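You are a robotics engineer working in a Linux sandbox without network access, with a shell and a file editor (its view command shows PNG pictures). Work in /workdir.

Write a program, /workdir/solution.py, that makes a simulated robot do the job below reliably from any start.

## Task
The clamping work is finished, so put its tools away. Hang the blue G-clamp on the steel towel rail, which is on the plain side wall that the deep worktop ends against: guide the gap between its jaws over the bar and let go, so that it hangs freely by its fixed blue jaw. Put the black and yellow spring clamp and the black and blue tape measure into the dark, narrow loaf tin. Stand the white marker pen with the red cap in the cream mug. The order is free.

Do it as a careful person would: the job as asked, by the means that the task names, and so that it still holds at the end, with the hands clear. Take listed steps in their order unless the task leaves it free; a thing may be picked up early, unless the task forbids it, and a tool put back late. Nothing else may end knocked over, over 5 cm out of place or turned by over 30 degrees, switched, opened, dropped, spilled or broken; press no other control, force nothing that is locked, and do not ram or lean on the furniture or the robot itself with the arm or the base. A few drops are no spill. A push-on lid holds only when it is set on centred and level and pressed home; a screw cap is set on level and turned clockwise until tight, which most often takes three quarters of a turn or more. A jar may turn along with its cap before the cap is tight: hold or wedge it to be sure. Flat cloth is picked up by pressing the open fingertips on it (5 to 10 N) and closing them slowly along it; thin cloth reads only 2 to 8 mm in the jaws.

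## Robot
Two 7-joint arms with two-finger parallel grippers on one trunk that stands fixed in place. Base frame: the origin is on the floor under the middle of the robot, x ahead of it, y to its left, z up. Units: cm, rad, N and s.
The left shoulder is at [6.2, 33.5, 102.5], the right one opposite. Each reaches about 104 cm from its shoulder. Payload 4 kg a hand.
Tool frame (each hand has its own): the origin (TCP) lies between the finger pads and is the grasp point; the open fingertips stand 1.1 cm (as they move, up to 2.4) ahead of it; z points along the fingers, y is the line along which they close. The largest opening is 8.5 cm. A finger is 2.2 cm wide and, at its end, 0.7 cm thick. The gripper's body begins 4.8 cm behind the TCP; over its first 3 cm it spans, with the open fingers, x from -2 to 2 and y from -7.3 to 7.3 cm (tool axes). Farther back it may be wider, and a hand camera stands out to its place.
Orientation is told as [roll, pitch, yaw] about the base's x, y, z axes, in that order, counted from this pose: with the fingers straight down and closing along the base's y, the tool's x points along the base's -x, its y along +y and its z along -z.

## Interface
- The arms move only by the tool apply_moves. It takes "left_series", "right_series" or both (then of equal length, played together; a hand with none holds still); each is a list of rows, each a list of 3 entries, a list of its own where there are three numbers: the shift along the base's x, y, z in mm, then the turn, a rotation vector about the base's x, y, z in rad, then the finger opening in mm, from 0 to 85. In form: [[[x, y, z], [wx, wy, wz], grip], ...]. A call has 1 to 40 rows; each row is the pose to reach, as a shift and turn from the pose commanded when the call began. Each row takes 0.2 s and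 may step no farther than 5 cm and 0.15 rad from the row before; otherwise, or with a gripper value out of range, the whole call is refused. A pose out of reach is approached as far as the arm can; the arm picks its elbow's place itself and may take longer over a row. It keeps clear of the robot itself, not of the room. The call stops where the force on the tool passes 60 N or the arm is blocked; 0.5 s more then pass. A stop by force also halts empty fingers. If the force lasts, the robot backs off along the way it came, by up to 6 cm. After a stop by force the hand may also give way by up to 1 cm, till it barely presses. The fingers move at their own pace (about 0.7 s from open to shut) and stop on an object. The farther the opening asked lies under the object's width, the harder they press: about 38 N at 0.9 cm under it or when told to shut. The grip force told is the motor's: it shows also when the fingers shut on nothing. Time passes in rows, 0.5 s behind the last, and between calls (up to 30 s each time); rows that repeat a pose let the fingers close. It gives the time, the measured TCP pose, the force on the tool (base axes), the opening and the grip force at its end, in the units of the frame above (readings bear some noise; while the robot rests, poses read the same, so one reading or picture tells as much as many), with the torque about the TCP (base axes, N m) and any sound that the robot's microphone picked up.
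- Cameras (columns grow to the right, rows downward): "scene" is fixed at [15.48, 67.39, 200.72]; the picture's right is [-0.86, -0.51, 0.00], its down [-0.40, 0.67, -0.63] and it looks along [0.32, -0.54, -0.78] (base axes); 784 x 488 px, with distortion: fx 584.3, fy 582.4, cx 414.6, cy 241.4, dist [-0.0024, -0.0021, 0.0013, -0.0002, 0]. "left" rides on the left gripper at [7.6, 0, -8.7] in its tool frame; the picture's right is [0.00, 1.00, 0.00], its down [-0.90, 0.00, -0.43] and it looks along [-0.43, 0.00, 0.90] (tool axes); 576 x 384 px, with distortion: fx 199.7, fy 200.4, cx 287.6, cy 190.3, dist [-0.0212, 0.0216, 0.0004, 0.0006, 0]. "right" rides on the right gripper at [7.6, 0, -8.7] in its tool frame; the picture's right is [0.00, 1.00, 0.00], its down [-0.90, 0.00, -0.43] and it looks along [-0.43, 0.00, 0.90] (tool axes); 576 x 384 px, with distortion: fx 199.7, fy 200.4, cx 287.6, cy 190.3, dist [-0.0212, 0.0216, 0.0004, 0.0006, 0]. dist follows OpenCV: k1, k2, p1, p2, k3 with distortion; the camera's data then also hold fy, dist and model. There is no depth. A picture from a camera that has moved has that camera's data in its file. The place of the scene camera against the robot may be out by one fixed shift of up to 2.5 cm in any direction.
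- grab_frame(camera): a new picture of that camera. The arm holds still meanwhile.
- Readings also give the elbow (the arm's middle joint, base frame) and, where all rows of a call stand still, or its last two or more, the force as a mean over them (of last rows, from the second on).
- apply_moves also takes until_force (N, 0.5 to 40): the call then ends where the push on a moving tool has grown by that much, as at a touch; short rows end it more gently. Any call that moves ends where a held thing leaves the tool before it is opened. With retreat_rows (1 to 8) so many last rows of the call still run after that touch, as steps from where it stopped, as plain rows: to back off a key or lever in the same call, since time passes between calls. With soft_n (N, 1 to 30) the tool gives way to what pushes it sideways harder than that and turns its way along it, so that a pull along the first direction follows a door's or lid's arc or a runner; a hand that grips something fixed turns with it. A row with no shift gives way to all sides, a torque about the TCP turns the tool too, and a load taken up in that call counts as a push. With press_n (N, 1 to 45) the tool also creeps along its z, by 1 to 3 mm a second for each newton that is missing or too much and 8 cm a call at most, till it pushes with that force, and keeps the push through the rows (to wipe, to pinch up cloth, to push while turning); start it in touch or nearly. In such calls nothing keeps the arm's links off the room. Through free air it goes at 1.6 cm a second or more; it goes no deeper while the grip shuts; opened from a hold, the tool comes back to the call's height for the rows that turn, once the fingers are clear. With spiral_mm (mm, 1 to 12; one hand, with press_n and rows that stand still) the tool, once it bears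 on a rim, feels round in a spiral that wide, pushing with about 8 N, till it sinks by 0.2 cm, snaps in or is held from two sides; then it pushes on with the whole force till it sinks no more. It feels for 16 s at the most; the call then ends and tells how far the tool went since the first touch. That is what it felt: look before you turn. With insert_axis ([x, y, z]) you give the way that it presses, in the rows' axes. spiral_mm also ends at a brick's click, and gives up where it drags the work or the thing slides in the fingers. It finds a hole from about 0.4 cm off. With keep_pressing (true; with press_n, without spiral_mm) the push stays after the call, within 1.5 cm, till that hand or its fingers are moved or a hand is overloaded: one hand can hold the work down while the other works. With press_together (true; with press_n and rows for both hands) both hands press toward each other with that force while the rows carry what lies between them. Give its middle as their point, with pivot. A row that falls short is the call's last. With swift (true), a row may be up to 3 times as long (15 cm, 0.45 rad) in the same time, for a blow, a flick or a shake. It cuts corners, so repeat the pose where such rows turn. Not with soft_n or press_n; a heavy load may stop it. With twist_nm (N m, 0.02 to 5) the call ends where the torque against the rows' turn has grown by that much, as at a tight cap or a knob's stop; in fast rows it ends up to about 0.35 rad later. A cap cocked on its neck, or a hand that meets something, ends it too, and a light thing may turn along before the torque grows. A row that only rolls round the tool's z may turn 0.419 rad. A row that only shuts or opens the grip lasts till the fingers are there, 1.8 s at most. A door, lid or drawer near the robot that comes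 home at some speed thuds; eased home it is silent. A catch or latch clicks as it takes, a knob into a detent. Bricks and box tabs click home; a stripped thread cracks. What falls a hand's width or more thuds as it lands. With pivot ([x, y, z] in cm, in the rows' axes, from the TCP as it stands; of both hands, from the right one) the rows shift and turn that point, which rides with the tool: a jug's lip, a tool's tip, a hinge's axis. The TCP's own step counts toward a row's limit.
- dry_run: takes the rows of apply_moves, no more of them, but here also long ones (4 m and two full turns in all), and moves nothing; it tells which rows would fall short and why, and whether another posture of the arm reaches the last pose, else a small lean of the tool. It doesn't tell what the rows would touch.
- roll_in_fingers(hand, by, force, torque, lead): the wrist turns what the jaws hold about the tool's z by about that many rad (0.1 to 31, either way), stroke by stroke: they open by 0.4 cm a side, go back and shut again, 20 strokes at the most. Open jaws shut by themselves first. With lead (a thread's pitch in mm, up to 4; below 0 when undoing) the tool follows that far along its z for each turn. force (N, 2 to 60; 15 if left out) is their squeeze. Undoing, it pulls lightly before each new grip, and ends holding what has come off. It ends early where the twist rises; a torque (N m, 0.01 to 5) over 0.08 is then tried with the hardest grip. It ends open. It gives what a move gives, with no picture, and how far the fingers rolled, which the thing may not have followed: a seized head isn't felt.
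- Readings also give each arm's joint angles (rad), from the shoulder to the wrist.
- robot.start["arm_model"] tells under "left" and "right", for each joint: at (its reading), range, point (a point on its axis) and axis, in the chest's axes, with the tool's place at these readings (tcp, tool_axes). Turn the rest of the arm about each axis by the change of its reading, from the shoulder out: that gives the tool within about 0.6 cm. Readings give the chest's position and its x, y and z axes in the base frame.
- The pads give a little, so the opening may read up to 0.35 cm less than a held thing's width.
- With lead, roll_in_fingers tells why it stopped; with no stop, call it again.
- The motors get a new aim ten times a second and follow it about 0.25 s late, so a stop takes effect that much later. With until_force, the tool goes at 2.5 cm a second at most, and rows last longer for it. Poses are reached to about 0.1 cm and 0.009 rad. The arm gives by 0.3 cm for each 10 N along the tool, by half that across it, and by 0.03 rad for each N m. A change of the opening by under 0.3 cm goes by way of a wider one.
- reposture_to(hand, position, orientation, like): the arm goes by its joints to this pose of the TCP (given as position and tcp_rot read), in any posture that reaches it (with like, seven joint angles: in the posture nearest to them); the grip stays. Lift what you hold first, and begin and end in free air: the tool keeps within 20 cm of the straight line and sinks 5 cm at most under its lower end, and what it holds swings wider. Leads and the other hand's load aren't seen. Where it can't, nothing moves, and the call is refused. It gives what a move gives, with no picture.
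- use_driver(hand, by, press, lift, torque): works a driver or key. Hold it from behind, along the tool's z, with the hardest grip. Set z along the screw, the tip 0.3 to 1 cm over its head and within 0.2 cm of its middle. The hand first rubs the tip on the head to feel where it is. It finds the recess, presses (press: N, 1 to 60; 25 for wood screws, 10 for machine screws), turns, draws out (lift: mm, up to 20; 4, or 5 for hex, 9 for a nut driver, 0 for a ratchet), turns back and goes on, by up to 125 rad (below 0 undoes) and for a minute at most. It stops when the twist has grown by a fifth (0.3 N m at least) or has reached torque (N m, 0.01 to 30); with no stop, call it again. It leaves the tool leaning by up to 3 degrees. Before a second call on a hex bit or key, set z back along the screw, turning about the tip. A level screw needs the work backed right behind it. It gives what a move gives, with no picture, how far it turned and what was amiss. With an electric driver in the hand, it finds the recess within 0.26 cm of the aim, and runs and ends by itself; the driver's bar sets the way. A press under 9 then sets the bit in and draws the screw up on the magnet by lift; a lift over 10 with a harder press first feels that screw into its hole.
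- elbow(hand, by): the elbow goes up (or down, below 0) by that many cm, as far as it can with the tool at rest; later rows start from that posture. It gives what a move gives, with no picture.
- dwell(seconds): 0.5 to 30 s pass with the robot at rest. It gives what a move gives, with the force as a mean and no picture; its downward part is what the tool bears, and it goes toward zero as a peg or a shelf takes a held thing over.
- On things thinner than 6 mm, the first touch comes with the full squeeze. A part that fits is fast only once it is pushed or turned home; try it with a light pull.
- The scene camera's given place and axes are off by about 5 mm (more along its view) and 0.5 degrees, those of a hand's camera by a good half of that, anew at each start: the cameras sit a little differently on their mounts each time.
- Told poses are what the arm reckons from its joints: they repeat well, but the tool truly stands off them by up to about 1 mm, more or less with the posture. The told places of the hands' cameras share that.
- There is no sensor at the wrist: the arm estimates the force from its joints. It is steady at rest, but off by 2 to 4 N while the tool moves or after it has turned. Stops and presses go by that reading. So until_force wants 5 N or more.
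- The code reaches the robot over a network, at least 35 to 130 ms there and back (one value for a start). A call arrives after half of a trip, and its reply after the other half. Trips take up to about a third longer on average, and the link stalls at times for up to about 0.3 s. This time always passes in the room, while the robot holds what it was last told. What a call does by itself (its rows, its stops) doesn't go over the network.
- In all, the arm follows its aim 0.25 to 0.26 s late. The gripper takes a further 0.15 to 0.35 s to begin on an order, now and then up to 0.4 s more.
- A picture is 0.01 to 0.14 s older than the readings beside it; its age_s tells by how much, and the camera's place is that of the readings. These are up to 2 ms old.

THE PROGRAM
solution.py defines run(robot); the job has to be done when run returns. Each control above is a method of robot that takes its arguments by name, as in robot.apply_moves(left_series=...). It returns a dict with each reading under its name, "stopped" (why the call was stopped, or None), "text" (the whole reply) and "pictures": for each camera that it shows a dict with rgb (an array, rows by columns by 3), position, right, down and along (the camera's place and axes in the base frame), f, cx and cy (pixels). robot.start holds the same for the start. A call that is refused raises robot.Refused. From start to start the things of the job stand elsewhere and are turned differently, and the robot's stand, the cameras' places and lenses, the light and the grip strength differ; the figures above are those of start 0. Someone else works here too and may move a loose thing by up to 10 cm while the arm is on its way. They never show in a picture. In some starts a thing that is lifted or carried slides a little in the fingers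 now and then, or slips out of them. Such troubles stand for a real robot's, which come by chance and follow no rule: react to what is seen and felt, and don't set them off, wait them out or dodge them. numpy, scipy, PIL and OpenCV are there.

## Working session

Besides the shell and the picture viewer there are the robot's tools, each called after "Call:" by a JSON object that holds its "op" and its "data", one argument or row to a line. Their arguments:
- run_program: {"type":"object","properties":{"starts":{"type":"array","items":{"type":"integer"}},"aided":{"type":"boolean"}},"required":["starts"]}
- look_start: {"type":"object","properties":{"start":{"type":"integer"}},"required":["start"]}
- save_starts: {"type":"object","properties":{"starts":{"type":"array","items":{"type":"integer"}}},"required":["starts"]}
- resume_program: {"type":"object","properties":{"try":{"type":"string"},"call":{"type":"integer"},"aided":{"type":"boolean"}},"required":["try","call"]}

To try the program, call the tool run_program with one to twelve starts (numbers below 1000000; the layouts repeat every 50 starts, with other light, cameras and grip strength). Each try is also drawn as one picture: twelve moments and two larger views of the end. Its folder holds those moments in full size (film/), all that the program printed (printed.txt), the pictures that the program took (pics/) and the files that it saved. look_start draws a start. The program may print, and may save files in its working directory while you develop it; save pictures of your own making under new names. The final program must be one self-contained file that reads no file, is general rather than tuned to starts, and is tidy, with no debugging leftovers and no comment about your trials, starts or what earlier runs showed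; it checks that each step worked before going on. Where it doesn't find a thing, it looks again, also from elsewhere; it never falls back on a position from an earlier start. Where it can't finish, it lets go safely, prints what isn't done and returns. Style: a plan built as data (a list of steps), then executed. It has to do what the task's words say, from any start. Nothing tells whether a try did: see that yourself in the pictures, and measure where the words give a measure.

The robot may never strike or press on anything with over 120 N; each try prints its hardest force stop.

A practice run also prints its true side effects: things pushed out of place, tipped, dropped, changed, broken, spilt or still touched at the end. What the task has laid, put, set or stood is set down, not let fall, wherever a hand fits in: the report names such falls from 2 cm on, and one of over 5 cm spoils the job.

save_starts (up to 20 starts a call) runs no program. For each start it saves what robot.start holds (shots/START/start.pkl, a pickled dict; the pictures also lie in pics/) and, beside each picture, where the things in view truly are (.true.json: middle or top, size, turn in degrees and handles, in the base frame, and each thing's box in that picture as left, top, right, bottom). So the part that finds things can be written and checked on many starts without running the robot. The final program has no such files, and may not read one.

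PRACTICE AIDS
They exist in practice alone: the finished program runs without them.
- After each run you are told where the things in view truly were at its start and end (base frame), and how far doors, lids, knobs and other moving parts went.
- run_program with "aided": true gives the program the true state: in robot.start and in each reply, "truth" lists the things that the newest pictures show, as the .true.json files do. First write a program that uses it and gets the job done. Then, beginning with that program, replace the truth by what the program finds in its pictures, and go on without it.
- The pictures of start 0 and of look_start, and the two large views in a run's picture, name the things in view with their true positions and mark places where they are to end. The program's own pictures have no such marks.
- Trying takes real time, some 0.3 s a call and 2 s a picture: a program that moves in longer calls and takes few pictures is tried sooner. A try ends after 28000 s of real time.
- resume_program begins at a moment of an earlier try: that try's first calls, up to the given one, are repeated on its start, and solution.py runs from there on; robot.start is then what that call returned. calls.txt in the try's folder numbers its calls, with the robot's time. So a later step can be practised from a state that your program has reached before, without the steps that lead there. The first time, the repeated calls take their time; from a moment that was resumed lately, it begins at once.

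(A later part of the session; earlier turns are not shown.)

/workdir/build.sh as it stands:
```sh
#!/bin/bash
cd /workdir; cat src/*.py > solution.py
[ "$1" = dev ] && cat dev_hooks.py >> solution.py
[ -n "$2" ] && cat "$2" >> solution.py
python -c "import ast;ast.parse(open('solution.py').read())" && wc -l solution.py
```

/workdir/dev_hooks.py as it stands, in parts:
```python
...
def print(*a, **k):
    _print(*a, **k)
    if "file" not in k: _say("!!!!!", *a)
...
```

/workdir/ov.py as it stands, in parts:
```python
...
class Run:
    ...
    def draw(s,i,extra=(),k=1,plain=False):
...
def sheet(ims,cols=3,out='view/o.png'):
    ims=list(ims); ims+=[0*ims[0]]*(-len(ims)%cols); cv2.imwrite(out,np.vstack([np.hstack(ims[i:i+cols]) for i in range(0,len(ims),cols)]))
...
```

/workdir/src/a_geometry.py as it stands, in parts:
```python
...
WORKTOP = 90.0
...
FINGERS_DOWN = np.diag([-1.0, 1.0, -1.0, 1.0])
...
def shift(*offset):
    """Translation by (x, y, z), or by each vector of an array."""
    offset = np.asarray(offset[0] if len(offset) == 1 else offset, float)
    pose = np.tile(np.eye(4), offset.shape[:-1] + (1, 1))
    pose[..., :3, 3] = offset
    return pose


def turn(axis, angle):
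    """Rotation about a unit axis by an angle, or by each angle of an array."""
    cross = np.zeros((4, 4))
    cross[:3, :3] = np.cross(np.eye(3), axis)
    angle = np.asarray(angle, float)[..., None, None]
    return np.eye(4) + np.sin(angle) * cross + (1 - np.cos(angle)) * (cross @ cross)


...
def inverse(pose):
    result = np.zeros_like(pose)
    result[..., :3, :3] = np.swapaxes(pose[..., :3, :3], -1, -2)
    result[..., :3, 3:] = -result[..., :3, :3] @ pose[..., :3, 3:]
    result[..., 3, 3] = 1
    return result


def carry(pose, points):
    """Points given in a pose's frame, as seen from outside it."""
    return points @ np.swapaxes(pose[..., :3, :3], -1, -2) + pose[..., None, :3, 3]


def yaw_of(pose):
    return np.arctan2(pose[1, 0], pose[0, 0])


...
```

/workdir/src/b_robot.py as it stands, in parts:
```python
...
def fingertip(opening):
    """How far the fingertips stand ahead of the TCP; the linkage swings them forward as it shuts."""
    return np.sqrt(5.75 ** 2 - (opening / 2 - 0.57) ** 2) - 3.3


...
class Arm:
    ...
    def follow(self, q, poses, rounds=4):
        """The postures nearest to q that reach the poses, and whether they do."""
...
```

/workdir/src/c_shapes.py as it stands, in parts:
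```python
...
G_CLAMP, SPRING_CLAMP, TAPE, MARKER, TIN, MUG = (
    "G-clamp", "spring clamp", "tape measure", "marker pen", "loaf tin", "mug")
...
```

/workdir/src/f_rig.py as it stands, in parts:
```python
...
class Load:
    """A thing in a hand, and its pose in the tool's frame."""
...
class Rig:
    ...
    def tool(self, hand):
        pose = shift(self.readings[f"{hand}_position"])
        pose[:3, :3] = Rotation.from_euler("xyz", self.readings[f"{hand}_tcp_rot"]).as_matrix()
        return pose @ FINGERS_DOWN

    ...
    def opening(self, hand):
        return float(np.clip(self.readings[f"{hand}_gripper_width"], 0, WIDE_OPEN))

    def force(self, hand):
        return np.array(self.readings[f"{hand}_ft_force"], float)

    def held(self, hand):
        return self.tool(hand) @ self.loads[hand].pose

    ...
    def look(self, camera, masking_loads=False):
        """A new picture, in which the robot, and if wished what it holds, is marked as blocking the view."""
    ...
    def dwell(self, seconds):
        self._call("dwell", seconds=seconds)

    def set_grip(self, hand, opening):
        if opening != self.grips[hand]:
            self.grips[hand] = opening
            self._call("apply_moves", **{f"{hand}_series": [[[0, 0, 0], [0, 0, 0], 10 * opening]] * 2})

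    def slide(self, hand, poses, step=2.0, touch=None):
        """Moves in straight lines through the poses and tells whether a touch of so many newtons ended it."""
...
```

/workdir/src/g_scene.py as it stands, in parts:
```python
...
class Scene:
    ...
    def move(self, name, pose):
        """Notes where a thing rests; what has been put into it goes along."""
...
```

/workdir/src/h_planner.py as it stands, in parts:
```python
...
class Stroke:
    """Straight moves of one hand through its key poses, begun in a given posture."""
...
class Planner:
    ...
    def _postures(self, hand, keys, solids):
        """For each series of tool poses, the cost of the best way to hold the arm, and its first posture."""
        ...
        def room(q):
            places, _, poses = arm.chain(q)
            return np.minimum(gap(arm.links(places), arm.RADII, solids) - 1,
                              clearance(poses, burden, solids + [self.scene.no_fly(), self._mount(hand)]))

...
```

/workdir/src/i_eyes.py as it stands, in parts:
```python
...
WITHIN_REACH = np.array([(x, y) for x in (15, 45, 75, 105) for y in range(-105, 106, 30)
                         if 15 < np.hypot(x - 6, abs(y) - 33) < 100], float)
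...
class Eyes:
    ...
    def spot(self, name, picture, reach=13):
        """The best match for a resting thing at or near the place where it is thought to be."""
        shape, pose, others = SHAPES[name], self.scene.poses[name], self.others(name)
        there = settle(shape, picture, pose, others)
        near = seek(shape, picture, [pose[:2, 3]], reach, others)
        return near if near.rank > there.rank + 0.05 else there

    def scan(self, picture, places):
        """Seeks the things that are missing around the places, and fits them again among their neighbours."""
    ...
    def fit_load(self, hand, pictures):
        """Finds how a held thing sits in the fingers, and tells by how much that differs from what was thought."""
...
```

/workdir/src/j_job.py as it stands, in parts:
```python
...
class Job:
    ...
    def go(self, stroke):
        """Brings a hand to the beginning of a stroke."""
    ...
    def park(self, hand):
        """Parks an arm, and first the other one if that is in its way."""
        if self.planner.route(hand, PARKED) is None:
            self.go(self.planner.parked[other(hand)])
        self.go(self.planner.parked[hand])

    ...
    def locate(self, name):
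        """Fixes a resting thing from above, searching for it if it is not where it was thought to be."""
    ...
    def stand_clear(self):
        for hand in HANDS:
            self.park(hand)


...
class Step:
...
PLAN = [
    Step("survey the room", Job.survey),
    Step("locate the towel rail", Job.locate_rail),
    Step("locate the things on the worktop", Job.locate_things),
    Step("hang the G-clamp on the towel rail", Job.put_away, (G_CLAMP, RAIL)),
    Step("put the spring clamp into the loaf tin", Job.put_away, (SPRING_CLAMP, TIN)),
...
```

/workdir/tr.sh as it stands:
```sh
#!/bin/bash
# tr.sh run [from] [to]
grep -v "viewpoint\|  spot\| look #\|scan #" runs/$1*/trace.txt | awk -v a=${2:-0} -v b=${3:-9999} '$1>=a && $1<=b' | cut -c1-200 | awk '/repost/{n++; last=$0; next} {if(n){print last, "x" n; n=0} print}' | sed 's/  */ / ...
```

```bash
cd /workdir && for s in 0 8 37 16; do echo "--- $s"; ./tr.sh 009_start$s 50 400 | grep -v "w8.5\|w8.4" | cut -c1-150; done
```

```text
--- 0
 56.1 51 rail #3l True (35.5 -57.0 110.5 y-1) [0.72 0.84 0.78]
 60.3 52 rail #4r True (35.4 -57.4 110.3 y-2) [0.84 0.8 0.58]
 60.3 52 ===== True
 60.3 52 ===== locate the things on the worktop
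 86.2 60 ===== True
 86.2 60 ===== hang the G-clamp on the towel rail
 86.2 61 PICK G-clamp right c4.6 lean30 w2.2 at[0.4 3.7 0.3] z[-0.5 -0. -0.87] y[-0. 1. 0.]
 106.4 62 mv r (80.8 -11.1 104.9 y11) w4.22/0 F [-1. -2. -3.] 
 110.2 62 mv r (78.3 -11.4 97.2 y10) w4.22/0 F [ 0. -0. 0.] 
 110.2 63 confirm #11r G-clamp False
 110.2 63 !!!!! hang the G-clamp on the towel rail: the G-clamp is no longer where it was
 112.5 63 mv r (80.7 -11.1 104.8 y10) w4.22/0 F [-0. -1. -2.] 
 116.3 65 PICK G-clamp right c4.1 lean30 w2.2 at[0.4 3.7 0.3] z[-0.5 -0. -0.87] y[-0. 1. 0.]
 122.5 66 mv r (84.9 -18.4 104.9 y2) w4.22/0 F [ 1. -1. -1.] 
 126.3 66 mv r (82.3 -18.8 97.1 y1) w4.22/0 F [ 0. -1. 0.] 
 126.3 66 confirm #14r G-clamp True
 129.9 66 mv r (84.8 -18.7 93.0 y2) w4.22/0 F [-2. 1. 1.] 
 131.5 66 mv r (84.7 -18.7 93.0 y2) w2.21/37 F [-3. 1. 1.] 
 133.7 66 mv r (84.8 -18.7 104.8 y1) w2.21/37 F [-1. -0. -4.] 
 133.7 66 fit_load #15r d0.92 at[0.2 3.8 1.2] z[-0.51 0.01 -0.86] y[-0.02 1. 0.03]
 133.7 66 PLACE towel rail right c3.1 lean56 w2.2 (46.9 -57.9 103.3 y-92)
 142.3 67 repost r (48.4 -43.3 107.0 y131) w2.21/38 F [-3. 0. -3.] x3
 142.3 67 fit_load #16l #17r d0.52 at[0.4 3.8 1.2] z[-0.47 0.01 -0.88] y[-0.02 1. 0.03]
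 142.3 68 rail #18r False (35.4 -57.4 110.3 y-2) [0.82 0.81 0.59 0.12]
 142.3 68 PLACE towel rail right c2.6 lean59 w2.2 (46.9 -57.9 103.3 y-92)
 144.6 68 mv r (48.4 -43.1 107.1 y131) w2.21/38 F [-3. 1. -3.] 
 146.7 68 mv r (48.1 -46.8 106.8 y131) w2.21/37 F [-1. 2. -6.] 
 150.1 68 mv r (47.9 -53.5 106.4 y131) w2.21/37 F [ 1. -2. -2.] 
 153.7 68 mv r (48.0 -53.6 104.2 y130) w2.21/38 F [-0. 0. -2.] stopped in row 15 (right hand): the force on the tool changed by as much as was asked; 
 155.1 68 mv r (48.0 -53.6 104.2 y130) w4.22/0 F [-1. 1. 0.] 
 158.1 68 mv r (45.3 -40.1 109.7 y131) w4.22/0 F [ 1. 1. -1.] 
 173.7 74 at_home #19r G-clamp True (46.2 -58.3 102.8 y-131) (46.2 -58.3 102.8 y-131) m0.89 v1.00 o0.58
 173.7 74 ===== True
 173.7 74 ===== take the hands clear
 195.2 85 ===== True
 195.2 85 !!!!! All the tools are put away.
--- 8
 54.7 24 rail #4r True (62.1 -40.6 109.9 y42) [0.79 0.82 0.66]
 54.7 24 ===== True
 54.7 24 ===== locate the things on the worktop
 78.1 31 ===== True
 78.1 31 ===== hang the G-clamp on the towel rail
 78.1 32 PICK G-clamp left c3.1 lean0 w2.2 at[ 1.1 3.7 -0.1] z[ 0. 0. -1.] y[-0. 1. 0.]
 95.0 33 mv l (62.8 26.2 104.7 y-115) w4.25/0 F [-0. -1. -1.] 
 98.6 33 mv l (62.5 26.1 97.6 y-117) w4.25/0 F [-0. 0. 0.] 
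 98.6 33 confirm #10l G-clamp True
 102.2 33 mv l (62.5 26.0 92.7 y-117) w4.25/0 F [ 0. -0. -0.] 
 103.9 33 mv l (62.5 26.0 92.7 y-117) w2.21/38 F [ 0. -1. 0.] 
 106.1 33 mv l (62.5 26.0 104.7 y-117) w2.16/39 F [ 0. 0. -6.] 
 106.1 33 fit_load #11l d0.00 at[ 1.1 3.7 -0.1] z[ 0. 0. -1.] y[-0. 1. 0.]
 106.1 34 PLACE towel rail left c2.1 lean87 w2.2 (67.7 -35.5 102.9 y-47)
 116.0 34 repost l (59.5 -24.2 106.7 y132) w2.16/38 F [ 1. 3. -3.] x4
 116.0 35 fit_load #12l #13r d1.34 at[1.3 3.6 0.3] z[ 0.03 -0.1 -0.99] y[ 0.02 0.99 -0.1 ]
 116.0 35 rail #14l False (62.1 -40.6 109.9 y42) [0.79 0.82 0.66 0.11]
 116.0 35 PLACE towel rail left c1.6 lean88 w2.2 (67.7 -35.5 102.9 y-47)
 118.0 35 mv l (59.2 -24.0 106.8 y99) w2.16/39 F [ 1. 2. -3.] 
 120.0 35 mv l (61.6 -26.6 106.5 y107) w2.16/38 F [-0. -1. -4.] 
 123.4 35 mv l (66.2 -31.8 106.2 y103) w2.16/38 F [-3. 2. -4.] 
 125.0 35 mv l (66.1 -31.8 105.7 y101) w2.16/38 F [-4. 3. -5.] stopped in row 5 (left hand): the force on the tool changed by as much as was asked; th
 126.8 35 mv l (66.1 -31.8 105.7 y100) w4.20/0 F [1. 1. 1.] 
 129.8 35 mv l (54.4 -23.4 107.1 y106) w4.20/0 F [1. 0. 1.] 
 140.4 36 at_home #15l G-clamp True (67.4 -35.9 102.9 y-124) (67.4 -35.9 102.9 y-124) m0.93 v1.00 o0.60
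 140.4 36 ===== True
 140.4 36 ===== take the hands clear
 151.8 36 ===== True
 151.8 36 !!!!! All the tools are put away.
--- 37
 55.9 19 ===== True
 55.9 19 ===== hang the G-clamp on the towel rail
 55.9 19 PICK G-clamp right c4.8 lean30 w2.2 at[-3.6 0.3 0.3] z[ 0. -0.5 -0.87] y[-1. -0. 0.]
 72.6 20 mv r (82.7 1.8 104.9 y22) w4.14/0 F [ 4. -4. -3.] 
 76.4 20 mv r (80.0 0.8 97.2 y21) w4.14/0 F [ 1. -0. -0.] 
 76.4 20 confirm #10r G-clamp True
 80.1 20 mv r (82.3 1.7 92.9 y21) w4.14/0 F [-1. 2. 2.] 
 81.8 20 mv r (82.3 1.7 92.9 y21) w2.26/39 F [-1. 1. 3.] 
 84.0 20 mv r (82.3 1.7 104.8 y21) w2.15/39 F [-0. -0. -4.] 
 84.0 20 fit_load #11r d3.70 at[-3.4 0.1 1.6] z[ 0.08 -0.31 -0.95] y[-0.99 0.08 -0.11]
 84.0 21 PLACE towel rail right c1.7 lean84 w2.1 (79.0 -59.2 103.0 y19)
 93.5 21 repost r (68.7 -52.5 102.5 y-82) w2.15/40 F [ 0. 2. -5.] x4
 93.5 21 fit_load #12l #13r d0.84 at[-3.5 -0.1 1.6] z[ 0.08 -0.25 -0.97] y[-0.98 0.13 -0.12]
 93.5 21 rail #14r False (79.9 -58.1 109.9 y41) [0.66 0.72 0.58 0.13]
 93.5 21 PLACE towel rail right c1.2 lean84 w2.1 (82.0 -56.5 103.0 y19)
 95.6 21 mv r (71.6 -50.1 102.5 y-78) w2.15/39 F [-1. 1. -6.] 
 97.8 21 mv r (73.9 -52.8 102.2 y-78) w2.15/40 F [-1. -1. -2.] 
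 101.2 21 mv r (78.6 -58.0 101.7 y-78) w2.15/39 F [ 0. 1. -7.] 
 104.1 21 mv r (78.6 -57.8 100.2 y-78) w2.15/39 F [-0. 2. -1.] stopped in row 11 (right hand): the force on the tool changed by as much as was asked; 
 105.5 21 mv r (78.6 -57.9 100.2 y-78) w4.22/0 F [-0. -0. -0.] 
 108.5 21 mv r (66.7 -51.1 103.0 y-78) w4.22/0 F [-0. -1. 2.] 
 121.5 23 at_home #15r G-clamp True (82.6 -56.0 102.6 y-38) (82.6 -56.0 102.6 y-38) m0.83 v0.99 o0.46
 121.5 23 ===== True
 121.5 23 ===== take the hands clear
 129.2 23 ===== True
 129.2 23 !!!!! All the tools are put away.
--- 16
 67.8 58 rail #3l True (20.3 -51.8 110.4 y1) [0.56 0.78 0.74]
 71.0 59 rail #4r True (20.2 -52.5 110.0 y0) [0.77 0.76 0.69]
 71.0 59 ===== True
 71.0 59 ===== locate the things on the worktop
 95.7 66 ===== True
 95.7 66 ===== hang the G-clamp on the towel rail
 95.7 73 PICK G-clamp right c8.3 lean15 w2.2 at[3.8 3.7 0.1] z[-0.26 -0. -0.97] y[ 0. -1. -0.]
 117.0 74 mv r (59.3 -5.5 104.9 y143) w4.20/0 F [ 2. -4. -2.] 
 120.5 74 mv r (58.0 -4.9 97.7 y144) w4.20/0 F [0. 1. 0.] 
 120.5 74 confirm #10r G-clamp False
 120.5 74 !!!!! hang the G-clamp on the towel rail: the G-clamp is no longer where it was
 122.4 74 mv r (59.3 -5.4 104.9 y143) w4.20/0 F [-1. 2. 1.] 
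 128.2 83 PICK G-clamp right c8.1 lean15 w2.2 at[3.8 3.7 0.1] z[-0.26 -0. -0.97] y[ 0. -1. -0.]
 141.7 84 mv r (62.3 -13.2 104.9 y131) w4.24/0 F [1. 1. 2.] 
 145.2 84 mv r (61.4 -12.4 97.7 y132) w4.24/0 F [-2. -0. -1.] 
 145.2 84 confirm #13r G-clamp True
 148.8 84 mv r (62.3 -13.4 92.9 y132) w4.24/0 F [1. 1. 2.] 
 150.7 84 mv r (62.4 -13.5 92.9 y132) w2.20/33 F [2. 1. 1.] 
 152.8 84 mv r (62.3 -13.3 104.9 y133) w2.20/33 F [ 2. -0. -6.] 
 152.8 85 fit_load #14r d1.30 at[4. 3.8 1.2] z[-0.22 0.07 -0.97] y[ 0.02 -1. -0.08]
 152.8 85 PLACE towel rail None 
 152.8 85 HANDOVER at[-0.6 3.7 0.4] z[0. 0. 1.] y[-0. 1. 0.]
 168.9 86 fit_load #15l #16r d0.66 at[3.8 3.8 0.6] z[-0.22 0.04 -0.97] y[ 0.02 -1. -0.05]
 171.3 86 mv l (55.1 17.6 121.0 y-7) w4.24/0 F [-4. -6. 2.] 
 172.1 86 mv l (55.3 17.0 121.2 y-7) w4.24/0 F [-0. 2. -0.] 
 175.9 86 mv l (54.2 9.0 121.9 y-7) w4.24/0 F [1. 2. 1.] 
 177.5 86 mv l (54.3 9.1 121.9 y-7) w2.40/33 F [3. 1. 0.] 
 178.8 86 mv r (58.6 5.3 121.3 y5) w4.24/0 F [ 3. -8. 4.] 
 180.5 86 mv r (59.2 -2.7 121.2 y5) w4.24/0 F [ 5. -6. 2.] 
 185.9 86 repost r (31.0 -32.9 130.6 y91) w4.24/0 F [ 1. -0. 2.] x2
 185.9 86 fit_load #17l d1.72 at[-0.8 3.7 -0.1] z[0.09 0.01 1. ] y[-0.1 0.99 -0. ]
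 185.9 86 PLACE towel rail left c2.2 lean92 w2.3 (20.7 -52.5 103.0 y-90)
 195.1 87 repost l (19.5 -38.4 104.8 y98) w2.28/33 F [ 2. 3. -0.] x3
 195.1 87 fit_load #18l #19r d1.64 at[-0.5 3.6 -0. ] z[-0.02 -0.07 1. ] y[-0.09 0.99 0.07]
 195.1 87 rail #20l False (20.2 -52.5 110.0 y0) [0.76 0.77 0.69 0.18]
 195.1 87 PLACE towel rail left c1.4 lean85 w2.3 (20.7 -52.5 103.0 y-90)
 197.1 87 mv l (19.5 -38.4 105.1 y-163) w2.28/33 F [1. 2. 1.] 
 199.1 87 mv l (19.3 -41.9 104.9 y-163) w2.28/33 F [ 0. 1. -0.] 
 202.6 87 mv l (19.3 -48.8 104.5 y-162) w2.28/34 F [ 0. -0. -0.] 
 206.1 87 mv l (19.2 -48.8 102.7 y-173) w2.28/33 F [ 0. -0. 1.] stopped in row 15 (left hand): the force on the tool changed by as much as was asked; 
 208.4 87 mv l (19.3 -48.8 102.6 y-167) w4.32/0 F [-0. 0. 0.] 
 211.3 87 mv l (22.7 -34.6 105.5 y-162) w4.32/0 F [ 1. -1. -1.] 
 221.3 89 at_home #21l G-clamp True (20.0 -53.2 103.0 y-87) (20.0 -53.2 103.0 y-87) m0.82 v1.00 o0.45
 221.3 89 ===== True
 221.3 89 ===== take the hands clear
 228.3 89 ===== True
 228.3 89 !!!!! All the tools are put away.
```

```bash
cd /workdir && ls runs/009_start8/pics runs/009_start16/pics | head -80; cat mont.py; cat ov.py | head -60
```

```text
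runs/009_start16/pics:
000_left.json
000_left.png
000_right.json
000_right.png
000_scene.json
000_scene.png
001_scene.json
001_scene.png
007_scene.json
007_scene.png
011_left.json
011_left.png
015_left.json
015_left.png
018_right.json
018_right.png
024_left.json
024_left.png
028_left.json
028_left.png
032_left.json
032_left.png
034_left.json
034_left.png
042_right.json
042_right.png
046_right.json
046_right.png
052_right.json
052_right.png
056_right.json
056_right.png
059_right.json
059_right.png
064_right.json
064_right.png
074_left.json
074_left.png
075_right.json
075_right.png
085_left.json
085_left.png
090_left.json
090_left.png
091_right.json
091_right.png
092_left.json
092_left.png
105_left.json
105_left.png

runs/009_start8/pics:
000_left.json
000_left.png
000_right.json
000_right.png
000_scene.json
000_scene.png
001_scene.json
001_scene.png
014_scene.json
014_scene.png
017_right.json
017_right.png
019_right.json
019_right.png
023_right.json
023_right.png
027_left.json
027_left.png
031_left.json
031_left.png
036_left.json
036_left.png
039_left.json
039_left.png
047_left.json
047_left.png
051_left.json
import sys,cv2,numpy as np
def mont(files,out,cols,scale=1.0,labels=None):
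    ims=[cv2.imread(f) if isinstance(f,str) else f for f in files]
    ims=[cv2.resize(i,None,fx=scale,fy=scale,interpolation=cv2.INTER_AREA if scale<1 else cv2.INTER_CUBIC) for i in ims]
    h=max(i.shape[0] for i in ims);w=max(i.shape[1] for i in ims)
    rows=(len(ims)+cols-1)//cols
    M=np.zeros((rows*h,cols*w,3),np.uint8)
    for k,i in enumerate(ims):
        y,x=k//cols*h,k%cols*w
        M[y:y+i.shape[0],x:x+i.shape[1]]=i
        if labels: cv2.putText(M,str(labels[k]),(x+4,y+16),0,0.55,(0,255,255),2)
    cv2.imwrite(out,M)
if __name__=='__main__':
    out,cols,scale=sys.argv[1],int(sys.argv[2]),float(sys.argv[3])
    fs=sys.argv[4:]
    mont(fs,out,cols,scale,[f.split('/')[-1][:-4] for f in fs])
from lib import *
import os
class Run:
    def __init__(s,r):
        s.dir=sorted(glob.glob(f'/workdir/runs/{r}*'))[-1]; s.recs=pickle.load(open(s.dir+'/recs.pkl','rb')); s.start=pickle.load(open(s.dir+'/start.pkl','rb'))
        fs=sorted(f for f in os.listdir(s.dir+'/pics') if f.endswith('png') and not f.startswith('000'))
        fs.sort(key=lambda f:int(f.split('_')[0]))
        calls=[l.split() for l in open(s.dir+'/calls.txt')]
        by={}
        for f in fs: by.setdefault(int(f.split('_')[0]),[]).append(f)
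        s.files=[]; k=0; keys=sorted(by)
        for rec in s.recs:
            while not (len(by[keys[k]])==1 and rec['camera'] in by[keys[k]][0] and s._near(by[keys[k]][0],rec)): k+=1
            s.files.append(s.dir+'/pics/'+by[keys[k]][0]); k+=1
    def _near(s,f,rec):
        if rec['camera']=='scene': return True
        c=json.load(open(s.dir+'/pics/'+f[:-4]+'.json')); return np.linalg.norm((toolpose(rec['before']['readings'],rec['camera'])@CAMERA_IN_TOOL)[:3,3]-c['position'])<1.5
    def data(s,i):
        c=pic(s.files[i])
        return c
    def job(s,i,when='before'):
        st=s.recs[i][when]; me=s
        class R:
            Refused=RuntimeError; start=s.start; idx=i
            def grab_frame(r,camera): return {'pictures':{camera:me.data(r.idx)}}
        j=Job(R()); j.rig.readings.update(st['readings']); j.scene.poses=dict(st['poses']); j.scene.last_seen=dict(st['poses']); j.scene.spare_places=dict(st['poses']); j.scene.homes=dict(st['homes']); j.rig.scene_shift=st['shift']
        if st['rail'] is not None: j.scene.set_rail(st['rail'])
        j.rig.loads={h:Load(n,P.copy()) for h,(n,P) in st['loads'].items()}
        for h,l in j.rig.loads.items(): j.scene.spare_places.setdefault(l.name,None)
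        return j
    def picture(s,j,i):
        j.rig.robot.idx=i; p=j.rig.look(s.recs[i]['camera'],**s.recs[i]['options']); p.tag=str(i); return p
    def draw(s,i,extra=(),k=1,plain=False):
        rec=s.recs[i]; c=s.data(i); items=[]
        if rec['camera']=='scene': c['position']=c['position']+rec['before']['shift']
        nxt=i
        while nxt+1<len(s.recs) and s.recs[nxt+1]['before']['readings']['time_s']==rec['before']['readings']['time_s'] and s.recs[nxt+1]['camera']!=rec['camera'] and nxt==i: nxt+=1
        for st,col in ((rec['before'],(0,0,255)),(s.recs[nxt].get('after',rec['before']),(0,255,0))):
            if plain: break
            items+=[(n,P,col) for n,P in st['poses'].items()]
            items+=[(n,toolpose(rec['before']['readings'],h)@P,col) for h,(n,P) in st['loads'].items() if h in rec['before']['loads']]
        im=overlay(c,items+list(extra),k)
        R=rec.get('after',rec['before'])['rail']
        if R is not None and not plain:
            W=carry(R,RAIL_LINE); W=W[(W-c['position'])@c['along']>2]
            for u,v in np.clip(proj(c,W),-999,2999): cv2.circle(im,(int(u*k),int(v*k)),2,(0,255,255),-1)
        cv2.putText(im,'%d%s'%(i,rec['camera'][0]),(4,18),0,.6,(255,255,255),2); return cv2.resize(im,(576*k,384*k))
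def sheet(ims,cols=3,out='view/o.png'):
    ims=list(ims); ims+=[0*ims[0]]*(-len(ims)%cols); cv2.imwrite(out,np.vstack([np.hstack(ims[i:i+cols]) for i in range(0,len(ims),cols)]))
if __name__=='__main__':
    r=Run(sys.argv[1]); ids=list(map(int,sys.argv[2:])); sheet([r.draw(i) for i in ids],3 if len(ids)>4 else 2)
```

```bash
cd /workdir && python - <<'E'
import cv2,numpy as np
a=cv2.imread('runs/009_start8/pics/039_left.png'); b=cv2.imread('runs/009_start8/pics/047_left.png')
c=cv2.imread('runs/009_start16/pics/074_left.png'); d=cv2.imread('runs/009_start16/pics/085_left.png')
f=lambda i:cv2.resize(i[90:340,120:470],None,fx=2.2,fy=2.2,interpolation=cv2.INTER_CUBIC)
cv2.imwrite('view/o.png',np.vstack([np.hstack([f(a),f(b)]),np.hstack([f(c),f(d)])]))
E
```

```text
(no output)
```

View /workdir/view/o.png

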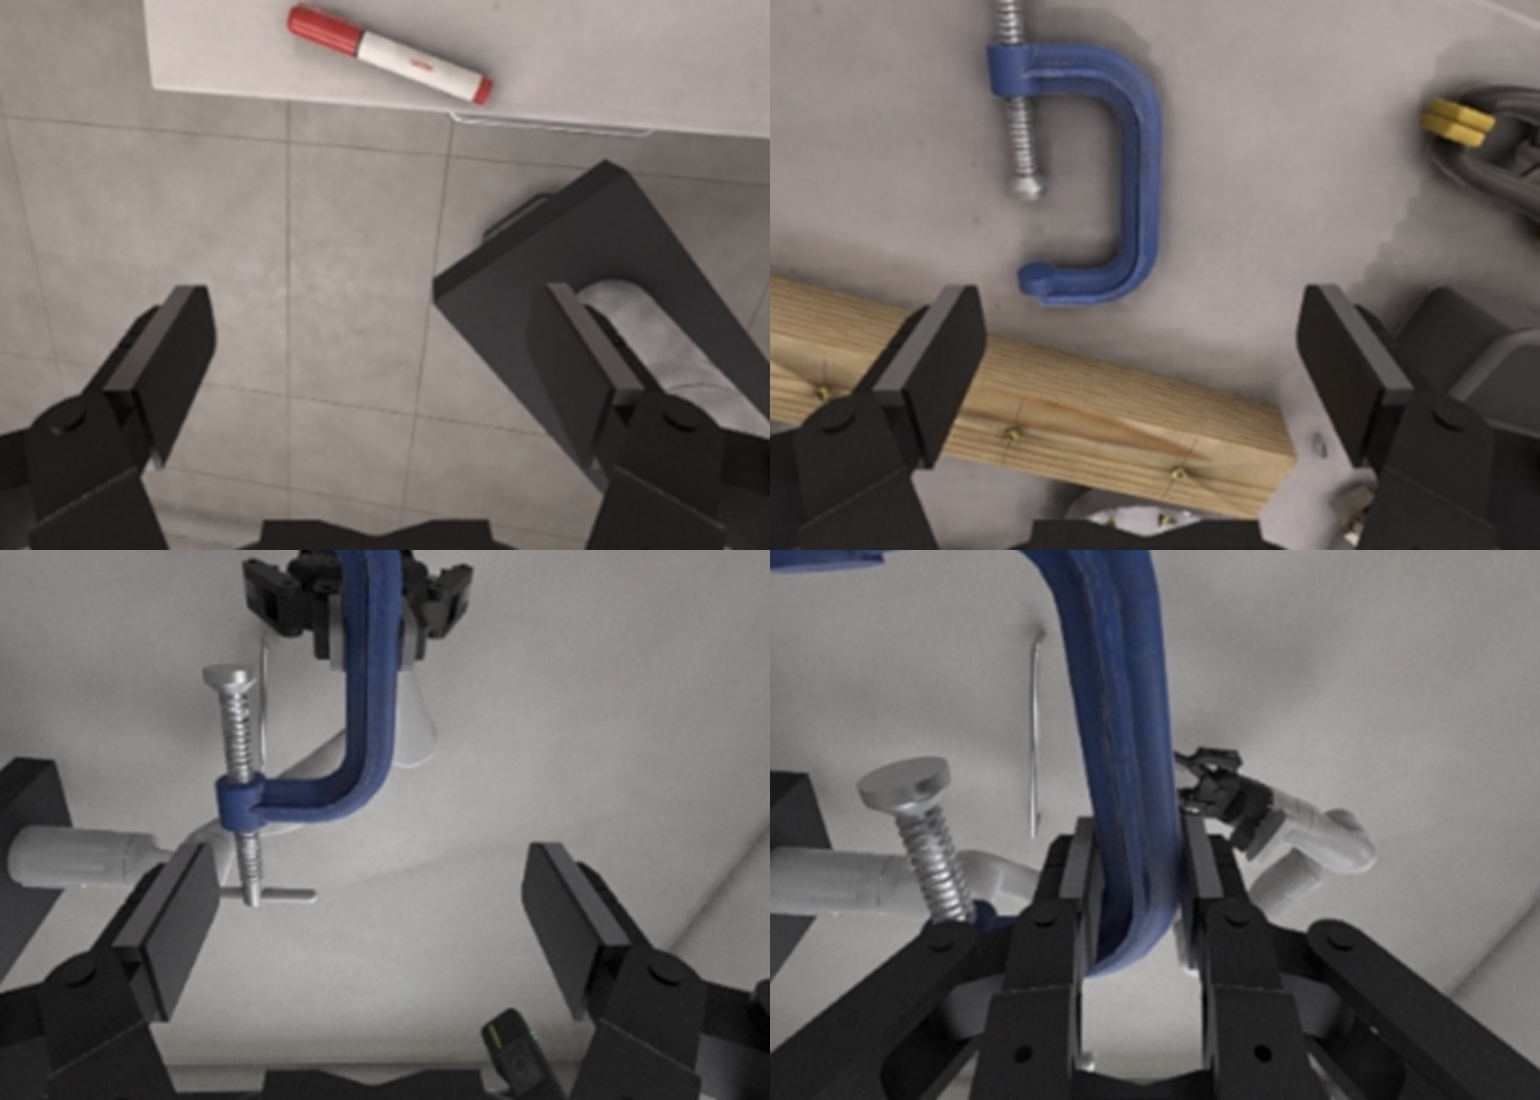

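```bash
cd /workdir && cat > exp1.py <<'E'

def _g_tool(pose, x, height, y=3.75, yaw=0.0, roll=0.0):
    p = carry(pose, np.array([[x, y, 0.0]]))[0]; p[2] = WORKTOP + height
    T = shift(p) @ turn(Z, yaw_of(pose) + yaw) @ turn(X, roll) @ FINGERS_DOWN @ shift(0, 0, -fingertip(2.2))
    return T
def _refind(job, hand):
    pic = job.rig.look(hand); s = job.eyes.spot(G_CLAMP, pic); job.scene.move(G_CLAMP, s.pose); return s.pose
def experiment(job):
    rig, hand = job.rig, "left"
    job.eyes.scan(rig.look("scene"), WITHIN_REACH)
    job.stand_clear()
    job.eyes.scan(rig.look("scene"), WITHIN_REACH)
    job.locate(G_CLAMP)
    job.park("right")
    pose = job.scene.poses[G_CLAMP]
    best = None
    for yaw in (0, np.pi):
        keys = np.array([_g_tool(pose, 2, 12, yaw=yaw), _g_tool(pose, 2, 0.3, yaw=yaw)])
        c, q = job.planner._postures(hand, keys[None], job.scene.room())
        if best is None or c[0] < best[0]: best = (c[0], yaw, keys, q[0])
    _, yaw, keys, q = best
    job.go(Stroke(hand, keys, rig.arms[hand].follow(q, keys[0], 8)[0], 2.2))
    pose = _refind(job, hand)
    rig.set_grip(hand, 4.2)
    for h in (2.3, 2.1, 1.9, 1.7, 1.5, 1.3, 1.1, 0.8, 0.4):
        rig.slide(hand, [_g_tool(pose, 2, h, yaw=yaw)], 1.0)
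        rig.set_grip(hand, 1.5); rig.dwell(0.6)
        print("height %.1f tcp %.2f width %.2f force %.1f" % (h, rig.tool(hand)[2, 3] - 90, rig.opening(hand), rig.readings[hand + "_gripper_force"]))
        rig.set_grip(hand, 4.2)
    rig.slide(hand, [_g_tool(pose, 2, 10, yaw=yaw)], 2.0)
    for x, h, ask in [(1.5, .3, 0), (1.5, .3, 1.6), (1.5, .3, 1.75), (1.5, .3, 1.85), (1.5, .3, 1.95), (1.5, 0.8, 1.6), (1.5, 0.8, 1.75), (1.5, 1.1, 1.6), (3.8, .3, 1.6), (3.8, .3, 1.75), (0.2, .3, 1.6), (0.2, .3, 1.75), (-0.6, .3, 1.6), (-0.6, .3, 1.75)]:
        pose = _refind(job, hand)
        T = _g_tool(pose, x, h, yaw=yaw)
        rig.slide(hand, [shift(4 * Z) @ T, T], 1.0)
        rig.set_grip(hand, ask); rig.dwell(0.5)
        w0, f0 = rig.opening(hand), rig.readings[hand + "_gripper_force"]
        rig.loads[hand] = Load(G_CLAMP, inverse(rig.tool(hand)) @ pose); del job.scene.poses[G_CLAMP]
        out = []
        try:
            rig.slide(hand, [shift(3.5 * Z) @ T], 1.0)
            for t in (0.5, 6, 12):
                rig.dwell(t); job.eyes.fit_load(hand, [rig.look(hand)]); H = rig.held(hand)
                out.append("w%.2f roll%.0f pitch%.0f Fz%.1f" % (rig.opening(hand), np.degrees(np.arcsin(H[2, 1])), np.degrees(np.arcsin(H[2, 0])), rig.force(hand)[2]))
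        except Dropped:
            out.append("dropped")
        print("x %.1f h %.1f ask %.2f: w %.2f F %.0f ->" % (x, h, ask, w0, f0), *out, sep=" | ")
        rig.loads.clear(); job.scene.poses[G_CLAMP] = pose
        rig.slide(hand, [shift(0.5 * Z) @ T], 0.5, 8.0)
        rig.set_grip(hand, 4.2)
        rig.slide(hand, [shift(10 * Z) @ T], 2.0)
PLAN[:] = [Step("experiment", experiment)]
ATTEMPTS = 1
E
./build.sh dev exp1.py
```

```text
2092 solution.py
```

Call:
{"op": "run_program", "data": {
  "starts": [8],
  "aided": true
}}

```text
start 8: the program crashed; ended at 320 s after 151 calls; force stops 0; side effects: none; picture: runs/010_start8/film.png
truly, at the start (base frame, cm): spring clamp middle [44.4, 37.2, 91.2], turned -45.0 degrees; loaf tin middle [45.3, 52.3, 93.5], turned -45.0 degrees; tape measure middle [28.6, 47.5, 93.3], turned -177.0 degrees; marker pen middle [6.2, 69.5, 90.9], turned 119.0 degrees; mug top [22.3, 73.5, 90.7], turned 165.0 degrees; g clamp middle [65.6, 23.6, 91.3], turned 63.0 degrees; towel rail top [61.9, -40.7, 110.7], turned -45.0 degrees
truly, at the end (base frame, cm): spring clamp middle [44.4, 37.2, 91.2], turned -45.0 degrees; loaf tin middle [45.3, 52.3, 93.5], turned -45.0 degrees; tape measure middle [28.6, 47.5, 93.3], turned -177.0 degrees; marker pen middle [6.2, 69.5, 90.9], turned 119.0 degrees; g clamp middle [64.1, 23.7, 91.3], turned 52.0 degrees; towel rail top [61.9, -40.7, 110.7], turned -45.0 degrees; middle batten screw middle [76.7, 37.1, 93.2], turned -45.0 degrees; support batten middle [76.7, 37.1, 92.2], turned -45.0 degrees; left batten screw middle [68.9, 44.9, 93.2], turned -45.0 degrees; right batten screw middle [84.5, 29.3, 93.2], turned -45.0 degrees; flat bit middle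 [60.1, 52.6, 90.3], turned -5.0 degrees; spare battery pack middle [101.1, 29.0, 93.4], turned 105.0 degrees; scorched heating element middle [56.3, 68.3, 91.4], turned -75.0 degrees; sponge middle [103.6, 11.7, 91.6]
truly, parts that move: spare battery release button turns from 0 (shut) to 14 (open) degrees: -0 at the start, -0 to -0 on the way, -0 at the end
6 roll0 pitch-0 Fz-6.0
x 1.5 h 0.3 ask 1.75: w 2.16 F 18 -> | w2.09 roll6 pitch5 Fz-3.9 | w2.09 roll6 pitch5 Fz-4.2 | w2.09 roll6 pitch10 Fz-2.5
x 1.5 h 0.3 ask 1.85: w 2.16 F 15 -> | w2.09 roll4 pitch8 Fz-2.6 | w2.09 roll4 pitch8 Fz-2.5 | w2.09 roll4 pitch11 Fz-2.3
x 1.5 h 0.3 ask 1.95: w 2.21 F 8 -> | w2.09 roll6 pitch5 Fz-2.7 | w2.09 roll6 pitch5 Fz-2.0 | w2.09 roll6 pitch5 Fz-2.4
x 1.5 h 0.8 ask 1.60: w 2.16 F 23 -> | w2.21 roll0 pitch-0 Fz-4.1 | w2.21 roll0 pitch-0 Fz-4.8 | w2.21 roll0 pitch-0 Fz-4.8
x 1.5 h 0.8 ask 1.75: w 2.16 F 19 -> | w2.16 roll0 pitch0 Fz-3.8 | w2.16 roll-0 pitch0 Fz-4.7 | w2.16 roll-0 pitch0 Fz-4.2
experiment: the left hand ended 1.9 cm and 0.01 rad off its aim
sim time 320 pictures 31
Traceback (most recent call last):
  File "solution.py", line 2036, in run
    _run(_Spy(robot))
    ~~~~^^^^^^^^^^^^^
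  File "solution.py", line 1953, in run
    if not job.carry_out(LET_GO_SAFELY):
           ~~~~~~~~~~~~~^^^^^^^^^^^^^^^
  File "solution.py", line 1979, in g
    r = f(self, *a, **k)
  File "solution.py", line 1603, in carry_out
    step.action(self, *step.subjects)
    ~~~~~~~~~~~^^^^^^^^^^^^^^^^^^^^^^
  File "solution.py", line 1918, in empty_hands
    self.deliver(SPARE_PLACE)
    ~~~~~~~~~~~~^^^^^^^^^^^^^
  File "solution.py", line 1886, in deliver
    self.let_go(self.line_up(self.plan_delivery(home), home), home)
                             ~~~~~~~~~~~~~~~~~~^^^^^^
  File "solution.py", line 1822, in plan_delivery
    stroke = self.planner.place(hand, home)
  File "solution.py", line 1979, in g
    r = f(self, *a, **k)
  File "solution.py", line 1351, in place
    options = self._place_options(hand, name, self.scene.goals(name, home), self._present_grasp(hand))
                                              ~~~~~~~~~~~~~~~~^^^^^^^^^^^^
  File "solution.py", line 1010, in goals
    return {RAIL: self._on_rail, TIN: self._in_tin, MUG: self._in_mug, SPARE_PLACE: self._on_worktop}[home](name)
           ~~~~~~~~~~~~~~~~~~~~~~~~~~~~~~~~~~~~~~~~~~~~~~~~~~~~~~~~~~~~~~~~~~~~~~~~~~~~~~~~~~~~~~~~~~~~~~~~^^^^^^
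  File "solution.py", line 1056, in _on_worktop
    poses = shift(*self.spare_places[name][:2, 3], WORKTOP) @ shift(np.c_[x, y, 0 * x]) @ poses[index]
                   ~~~~~~~~~~~~~~~~~^^^^^^
KeyError: 'G-clamp'
```

```bash
cd /workdir; cat runs/010_start8/printed.txt | head -30; tail -22 runs/010_start8/trace.txt | cut -c1-200
```

```text
height 2.3 tcp 4.70 width 1.44 force 0.0
height 2.1 tcp 4.57 width 1.44 force 0.1
height 1.9 tcp 4.31 width 1.44 force 0.1
height 1.7 tcp 4.11 width 1.44 force 0.0
height 1.5 tcp 3.97 width 1.44 force 0.5
height 1.3 tcp 3.75 width 1.49 force 0.6
height 1.1 tcp 3.57 width 1.99 force 23.1
height 0.8 tcp 3.23 width 2.16 force 30.5
height 0.4 tcp 2.91 width 2.21 force 30.2
x 1.5 h 0.3 ask 0.00: w 2.21 F 39 -> | dropped
x 1.5 h 0.3 ask 1.60: w 2.16 F 23 -> | w2.16 roll0 pitch-0 Fz-5.0 | w2.16 roll0 pitch-0 Fz-5.9 | w2.16 roll0 pitch-0 Fz-6.0
x 1.5 h 0.3 ask 1.75: w 2.16 F 18 -> | w2.09 roll6 pitch5 Fz-3.9 | w2.09 roll6 pitch5 Fz-4.2 | w2.09 roll6 pitch10 Fz-2.5
x 1.5 h 0.3 ask 1.85: w 2.16 F 15 -> | w2.09 roll4 pitch8 Fz-2.6 | w2.09 roll4 pitch8 Fz-2.5 | w2.09 roll4 pitch11 Fz-2.3
x 1.5 h 0.3 ask 1.95: w 2.21 F 8 -> | w2.09 roll6 pitch5 Fz-2.7 | w2.09 roll6 pitch5 Fz-2.0 | w2.09 roll6 pitch5 Fz-2.4
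x 1.5 h 0.8 ask 1.60: w 2.16 F 23 -> | w2.21 roll0 pitch-0 Fz-4.1 | w2.21 roll0 pitch-0 Fz-4.8 | w2.21 roll0 pitch-0 Fz-4.8
x 1.5 h 0.8 ask 1.75: w 2.16 F 19 -> | w2.16 roll0 pitch0 Fz-3.8 | w2.16 roll-0 pitch0 Fz-4.7 | w2.16 roll-0 pitch0 Fz-4.2
experiment: the left hand ended 1.9 cm and 0.01 rad off its aim
sim time 320 pictures 31
Traceback (most recent call last):
  File "solution.py", line 2036, in run
    _run(_Spy(robot))
    ~~~~^^^^^^^^^^^^^
  File "solution.py", line 1953, in run
    if not job.carry_out(LET_GO_SAFELY):
           ~~~~~~~~~~~~~^^^^^^^^^^^^^^^
  File "solution.py", line 1979, in g
 286.3  24    fit_load #26l d0.00 at[1.5 3.7 0.5] z[-0. -0. -1.] y[-0.01  1.    0.  ]
```

```bash
cd /workdir && awk '$1>=85 && $1<=135' runs/010_start8/trace.txt | grep -v "look\|spot" | cut -c1-200; python ov.py 010 5 9 13 17 21 25
```

```text
  85.5  16    apply_ l (63.0 26.8 93.2 y-117) w2.16/30 F [ 0. -3. -2.]  
  86.7  16    dwell r (31.0 -32.9 130.6 y91) w8.50/0 F [ 1.  2. -2.]  
  86.7  16 !!!!! height 0.8 tcp 3.23 width 2.16 force 30.5
  88.1  16    apply_ l (63.0 26.8 93.2 y-117) w4.25/0 F [ 0. -3. -2.]  
  88.9  16    apply_ l (62.9 26.8 92.9 y-117) w4.25/0 F [-1. -1. -1.]  
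  91.0  16    apply_ l (62.9 26.8 92.9 y-117) w2.21/30 F [-1. -0. -2.]  
  92.2  16    dwell r (31.0 -32.9 130.6 y91) w8.50/0 F [ 2.  1. -3.]  
  92.2  16 !!!!! height 0.4 tcp 2.91 width 2.21 force 30.2
  93.6  16    apply_ l (62.9 26.8 92.9 y-117) w4.20/0 F [-0. -1. -1.]  
  95.2  16    apply_ l (63.0 26.8 102.4 y-117) w4.20/0 F [-1. -1. -3.]  
  98.2  16    apply_ l (62.7 26.4 92.7 y-118) w4.20/0 F [-0. -2. -0.]  
  99.8  16    apply_ l (62.7 26.4 92.7 y-118) w2.21/38 F [-1. -1. -0.]  
 100.9  16    dwell r (31.0 -32.9 130.6 y91) w8.50/0 F [ 1.  0. -2.]  
 102.3  16 !!!!! x 1.5 h 0.3 ask 0.00: w 2.21 F 39 -> dropped
 103.3  16    apply_ l (62.8 26.4 96.2 y-118) w0.00/31 F [ 0. -1. -1.] stopped in row 2 (left hand): the held thing left the tool; the commanded pose is now the  
 104.9  16    apply_ l (62.7 26.4 96.2 y-118) w4.25/0 F [ 1. -1.  0.]  
 106.4  16    apply_ l (62.7 26.4 102.8 y-118) w4.25/0 F [ 2.  1. -0.]  
 109.7  16    apply_ l (61.9 26.6 92.7 y-121) w4.25/0 F [-0.  1.  0.]  
 111.5  16    apply_ l (62.0 26.6 92.7 y-121) w2.21/22 F [1. 1. 0.]  
 112.6  16    dwell r (31.0 -32.9 130.6 y91) w8.50/0 F [ 2. -0. -0.]  
 114.0  16    apply_ l (61.9 26.6 96.2 y-121) w2.16/22 F [ 1.  0. -6.]  
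 115.1  16    dwell r (31.0 -32.9 130.6 y91) w8.50/0 F [ 2.  0. -2.]  
 115.1  17    fit_load #6l d0.00 at[ 1.5  3.7 -0.1] z[ 0.  0. -1.] y[0.01 1.   0.  ]
 122.3  17    dwell r (31.0 -32.9 130.6 y91) w8.50/0 F [ 1. -0. -1.]  
 122.3  17    fit_load #7l d0.00 at[ 1.5  3.7 -0.1] z[ 0.  0. -1.] y[0.01 1.   0.  ]
```

View /workdir/view/o.png

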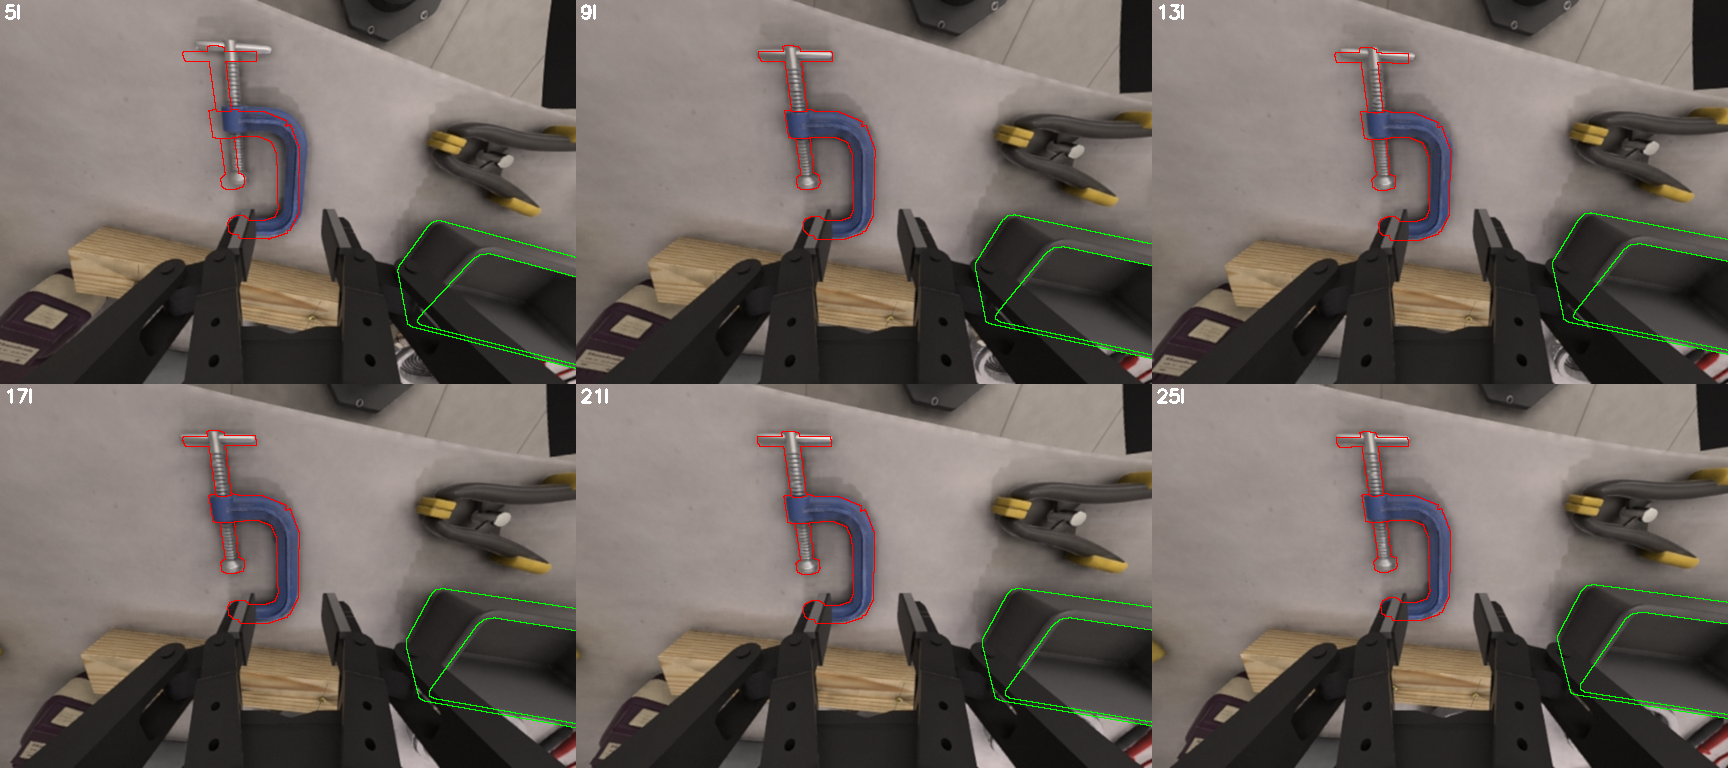

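```bash
cd /workdir && python - <<'E'
from ov import *
r=Run('010'); ims=[r.draw(i,k=2)[60:560,250:850] for i in (8,12,16,20,24,28)]; sheet(ims,3)
E
grep "fit_load" runs/010_start8/trace.txt | cut -c1-120
```

```text
 115.1  17    fit_load #6l d0.00 at[ 1.5  3.7 -0.1] z[ 0.  0. -1.] y[0.01 1.   0.  ]
 122.3  17    fit_load #7l d0.00 at[ 1.5  3.7 -0.1] z[ 0.  0. -1.] y[0.01 1.   0.  ]
 135.4  18    fit_load #8l d0.00 at[ 1.5  3.7 -0.1] z[ 0.  0. -1.] y[0.01 1.   0.  ]
 148.7  18    fit_load #10l d3.07 at[1.5 3.6 1.2] z[-0.09 -0.1  -0.99] y[-0.   1.  -0.1]
 156.0  19    fit_load #11l d0.00 at[1.5 3.6 1.2] z[-0.09 -0.1  -0.99] y[-0.   1.  -0.1]
 169.0  19    fit_load #12l d2.25 at[1.8 3.8 2.4] z[-0.18 -0.11 -0.98] y[-0.    0.99 -0.11]
 182.7  20    fit_load #14l d4.40 at[1.6 3.7 2.2] z[-0.13 -0.07 -0.99] y[-0.02  1.   -0.07]
 189.7  20    fit_load #15l d0.00 at[1.6 3.7 2.2] z[-0.13 -0.07 -0.99] y[-0.02  1.   -0.07]
 202.7  20    fit_load #16l d0.98 at[1.7 3.7 2.5] z[-0.19 -0.08 -0.98] y[-0.03  1.   -0.07]
 216.0  21    fit_load #18l d4.00 at[1.7 3.6 1.9] z[-0.1  -0.1  -0.99] y[ 0.01  0.99 -0.1 ]
 223.0  21    fit_load #19l d0.00 at[1.7 3.6 1.9] z[-0.1  -0.1  -0.99] y[ 0.01  0.99 -0.1 ]
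 236.1  22    fit_load #20l d0.00 at[1.7 3.6 1.9] z[-0.1  -0.1  -0.99] y[ 0.01  0.99 -0.1 ]
 251.1  22    fit_load #22l d0.00 at[1.5 3.7 0.4] z[-0. -0. -1.] y[-0.  1. -0.]
 258.1  23    fit_load #23l d0.00 at[1.5 3.7 0.4] z[-0. -0. -1.] y[-0.  1. -0.]
 271.3  23    fit_load #24l d0.00 at[1.5 3.7 0.4] z[-0. -0. -1.] y[-0.  1. -0.]
 286.3  24    fit_load #26l d0.00 at[1.5 3.7 0.5] z[-0. -0. -1.] y[-0.01  1.    0.  ]
 293.5  25    fit_load #27l d0.00 at[1.5 3.7 0.5] z[-0. -0. -1.] y[-0.01  1.    0.  ]
 306.9  25    fit_load #28l d0.00 at[1.5 3.7 0.5] z[-0. -0. -1.] y[-0.01  1.    0.  ]
 320.1  26    fit_load #30l d1.88 at[1.6 3.8 2.1] z[ 0.04 -0.03 -1.  ] y[-0.03  1.   -0.03]
```

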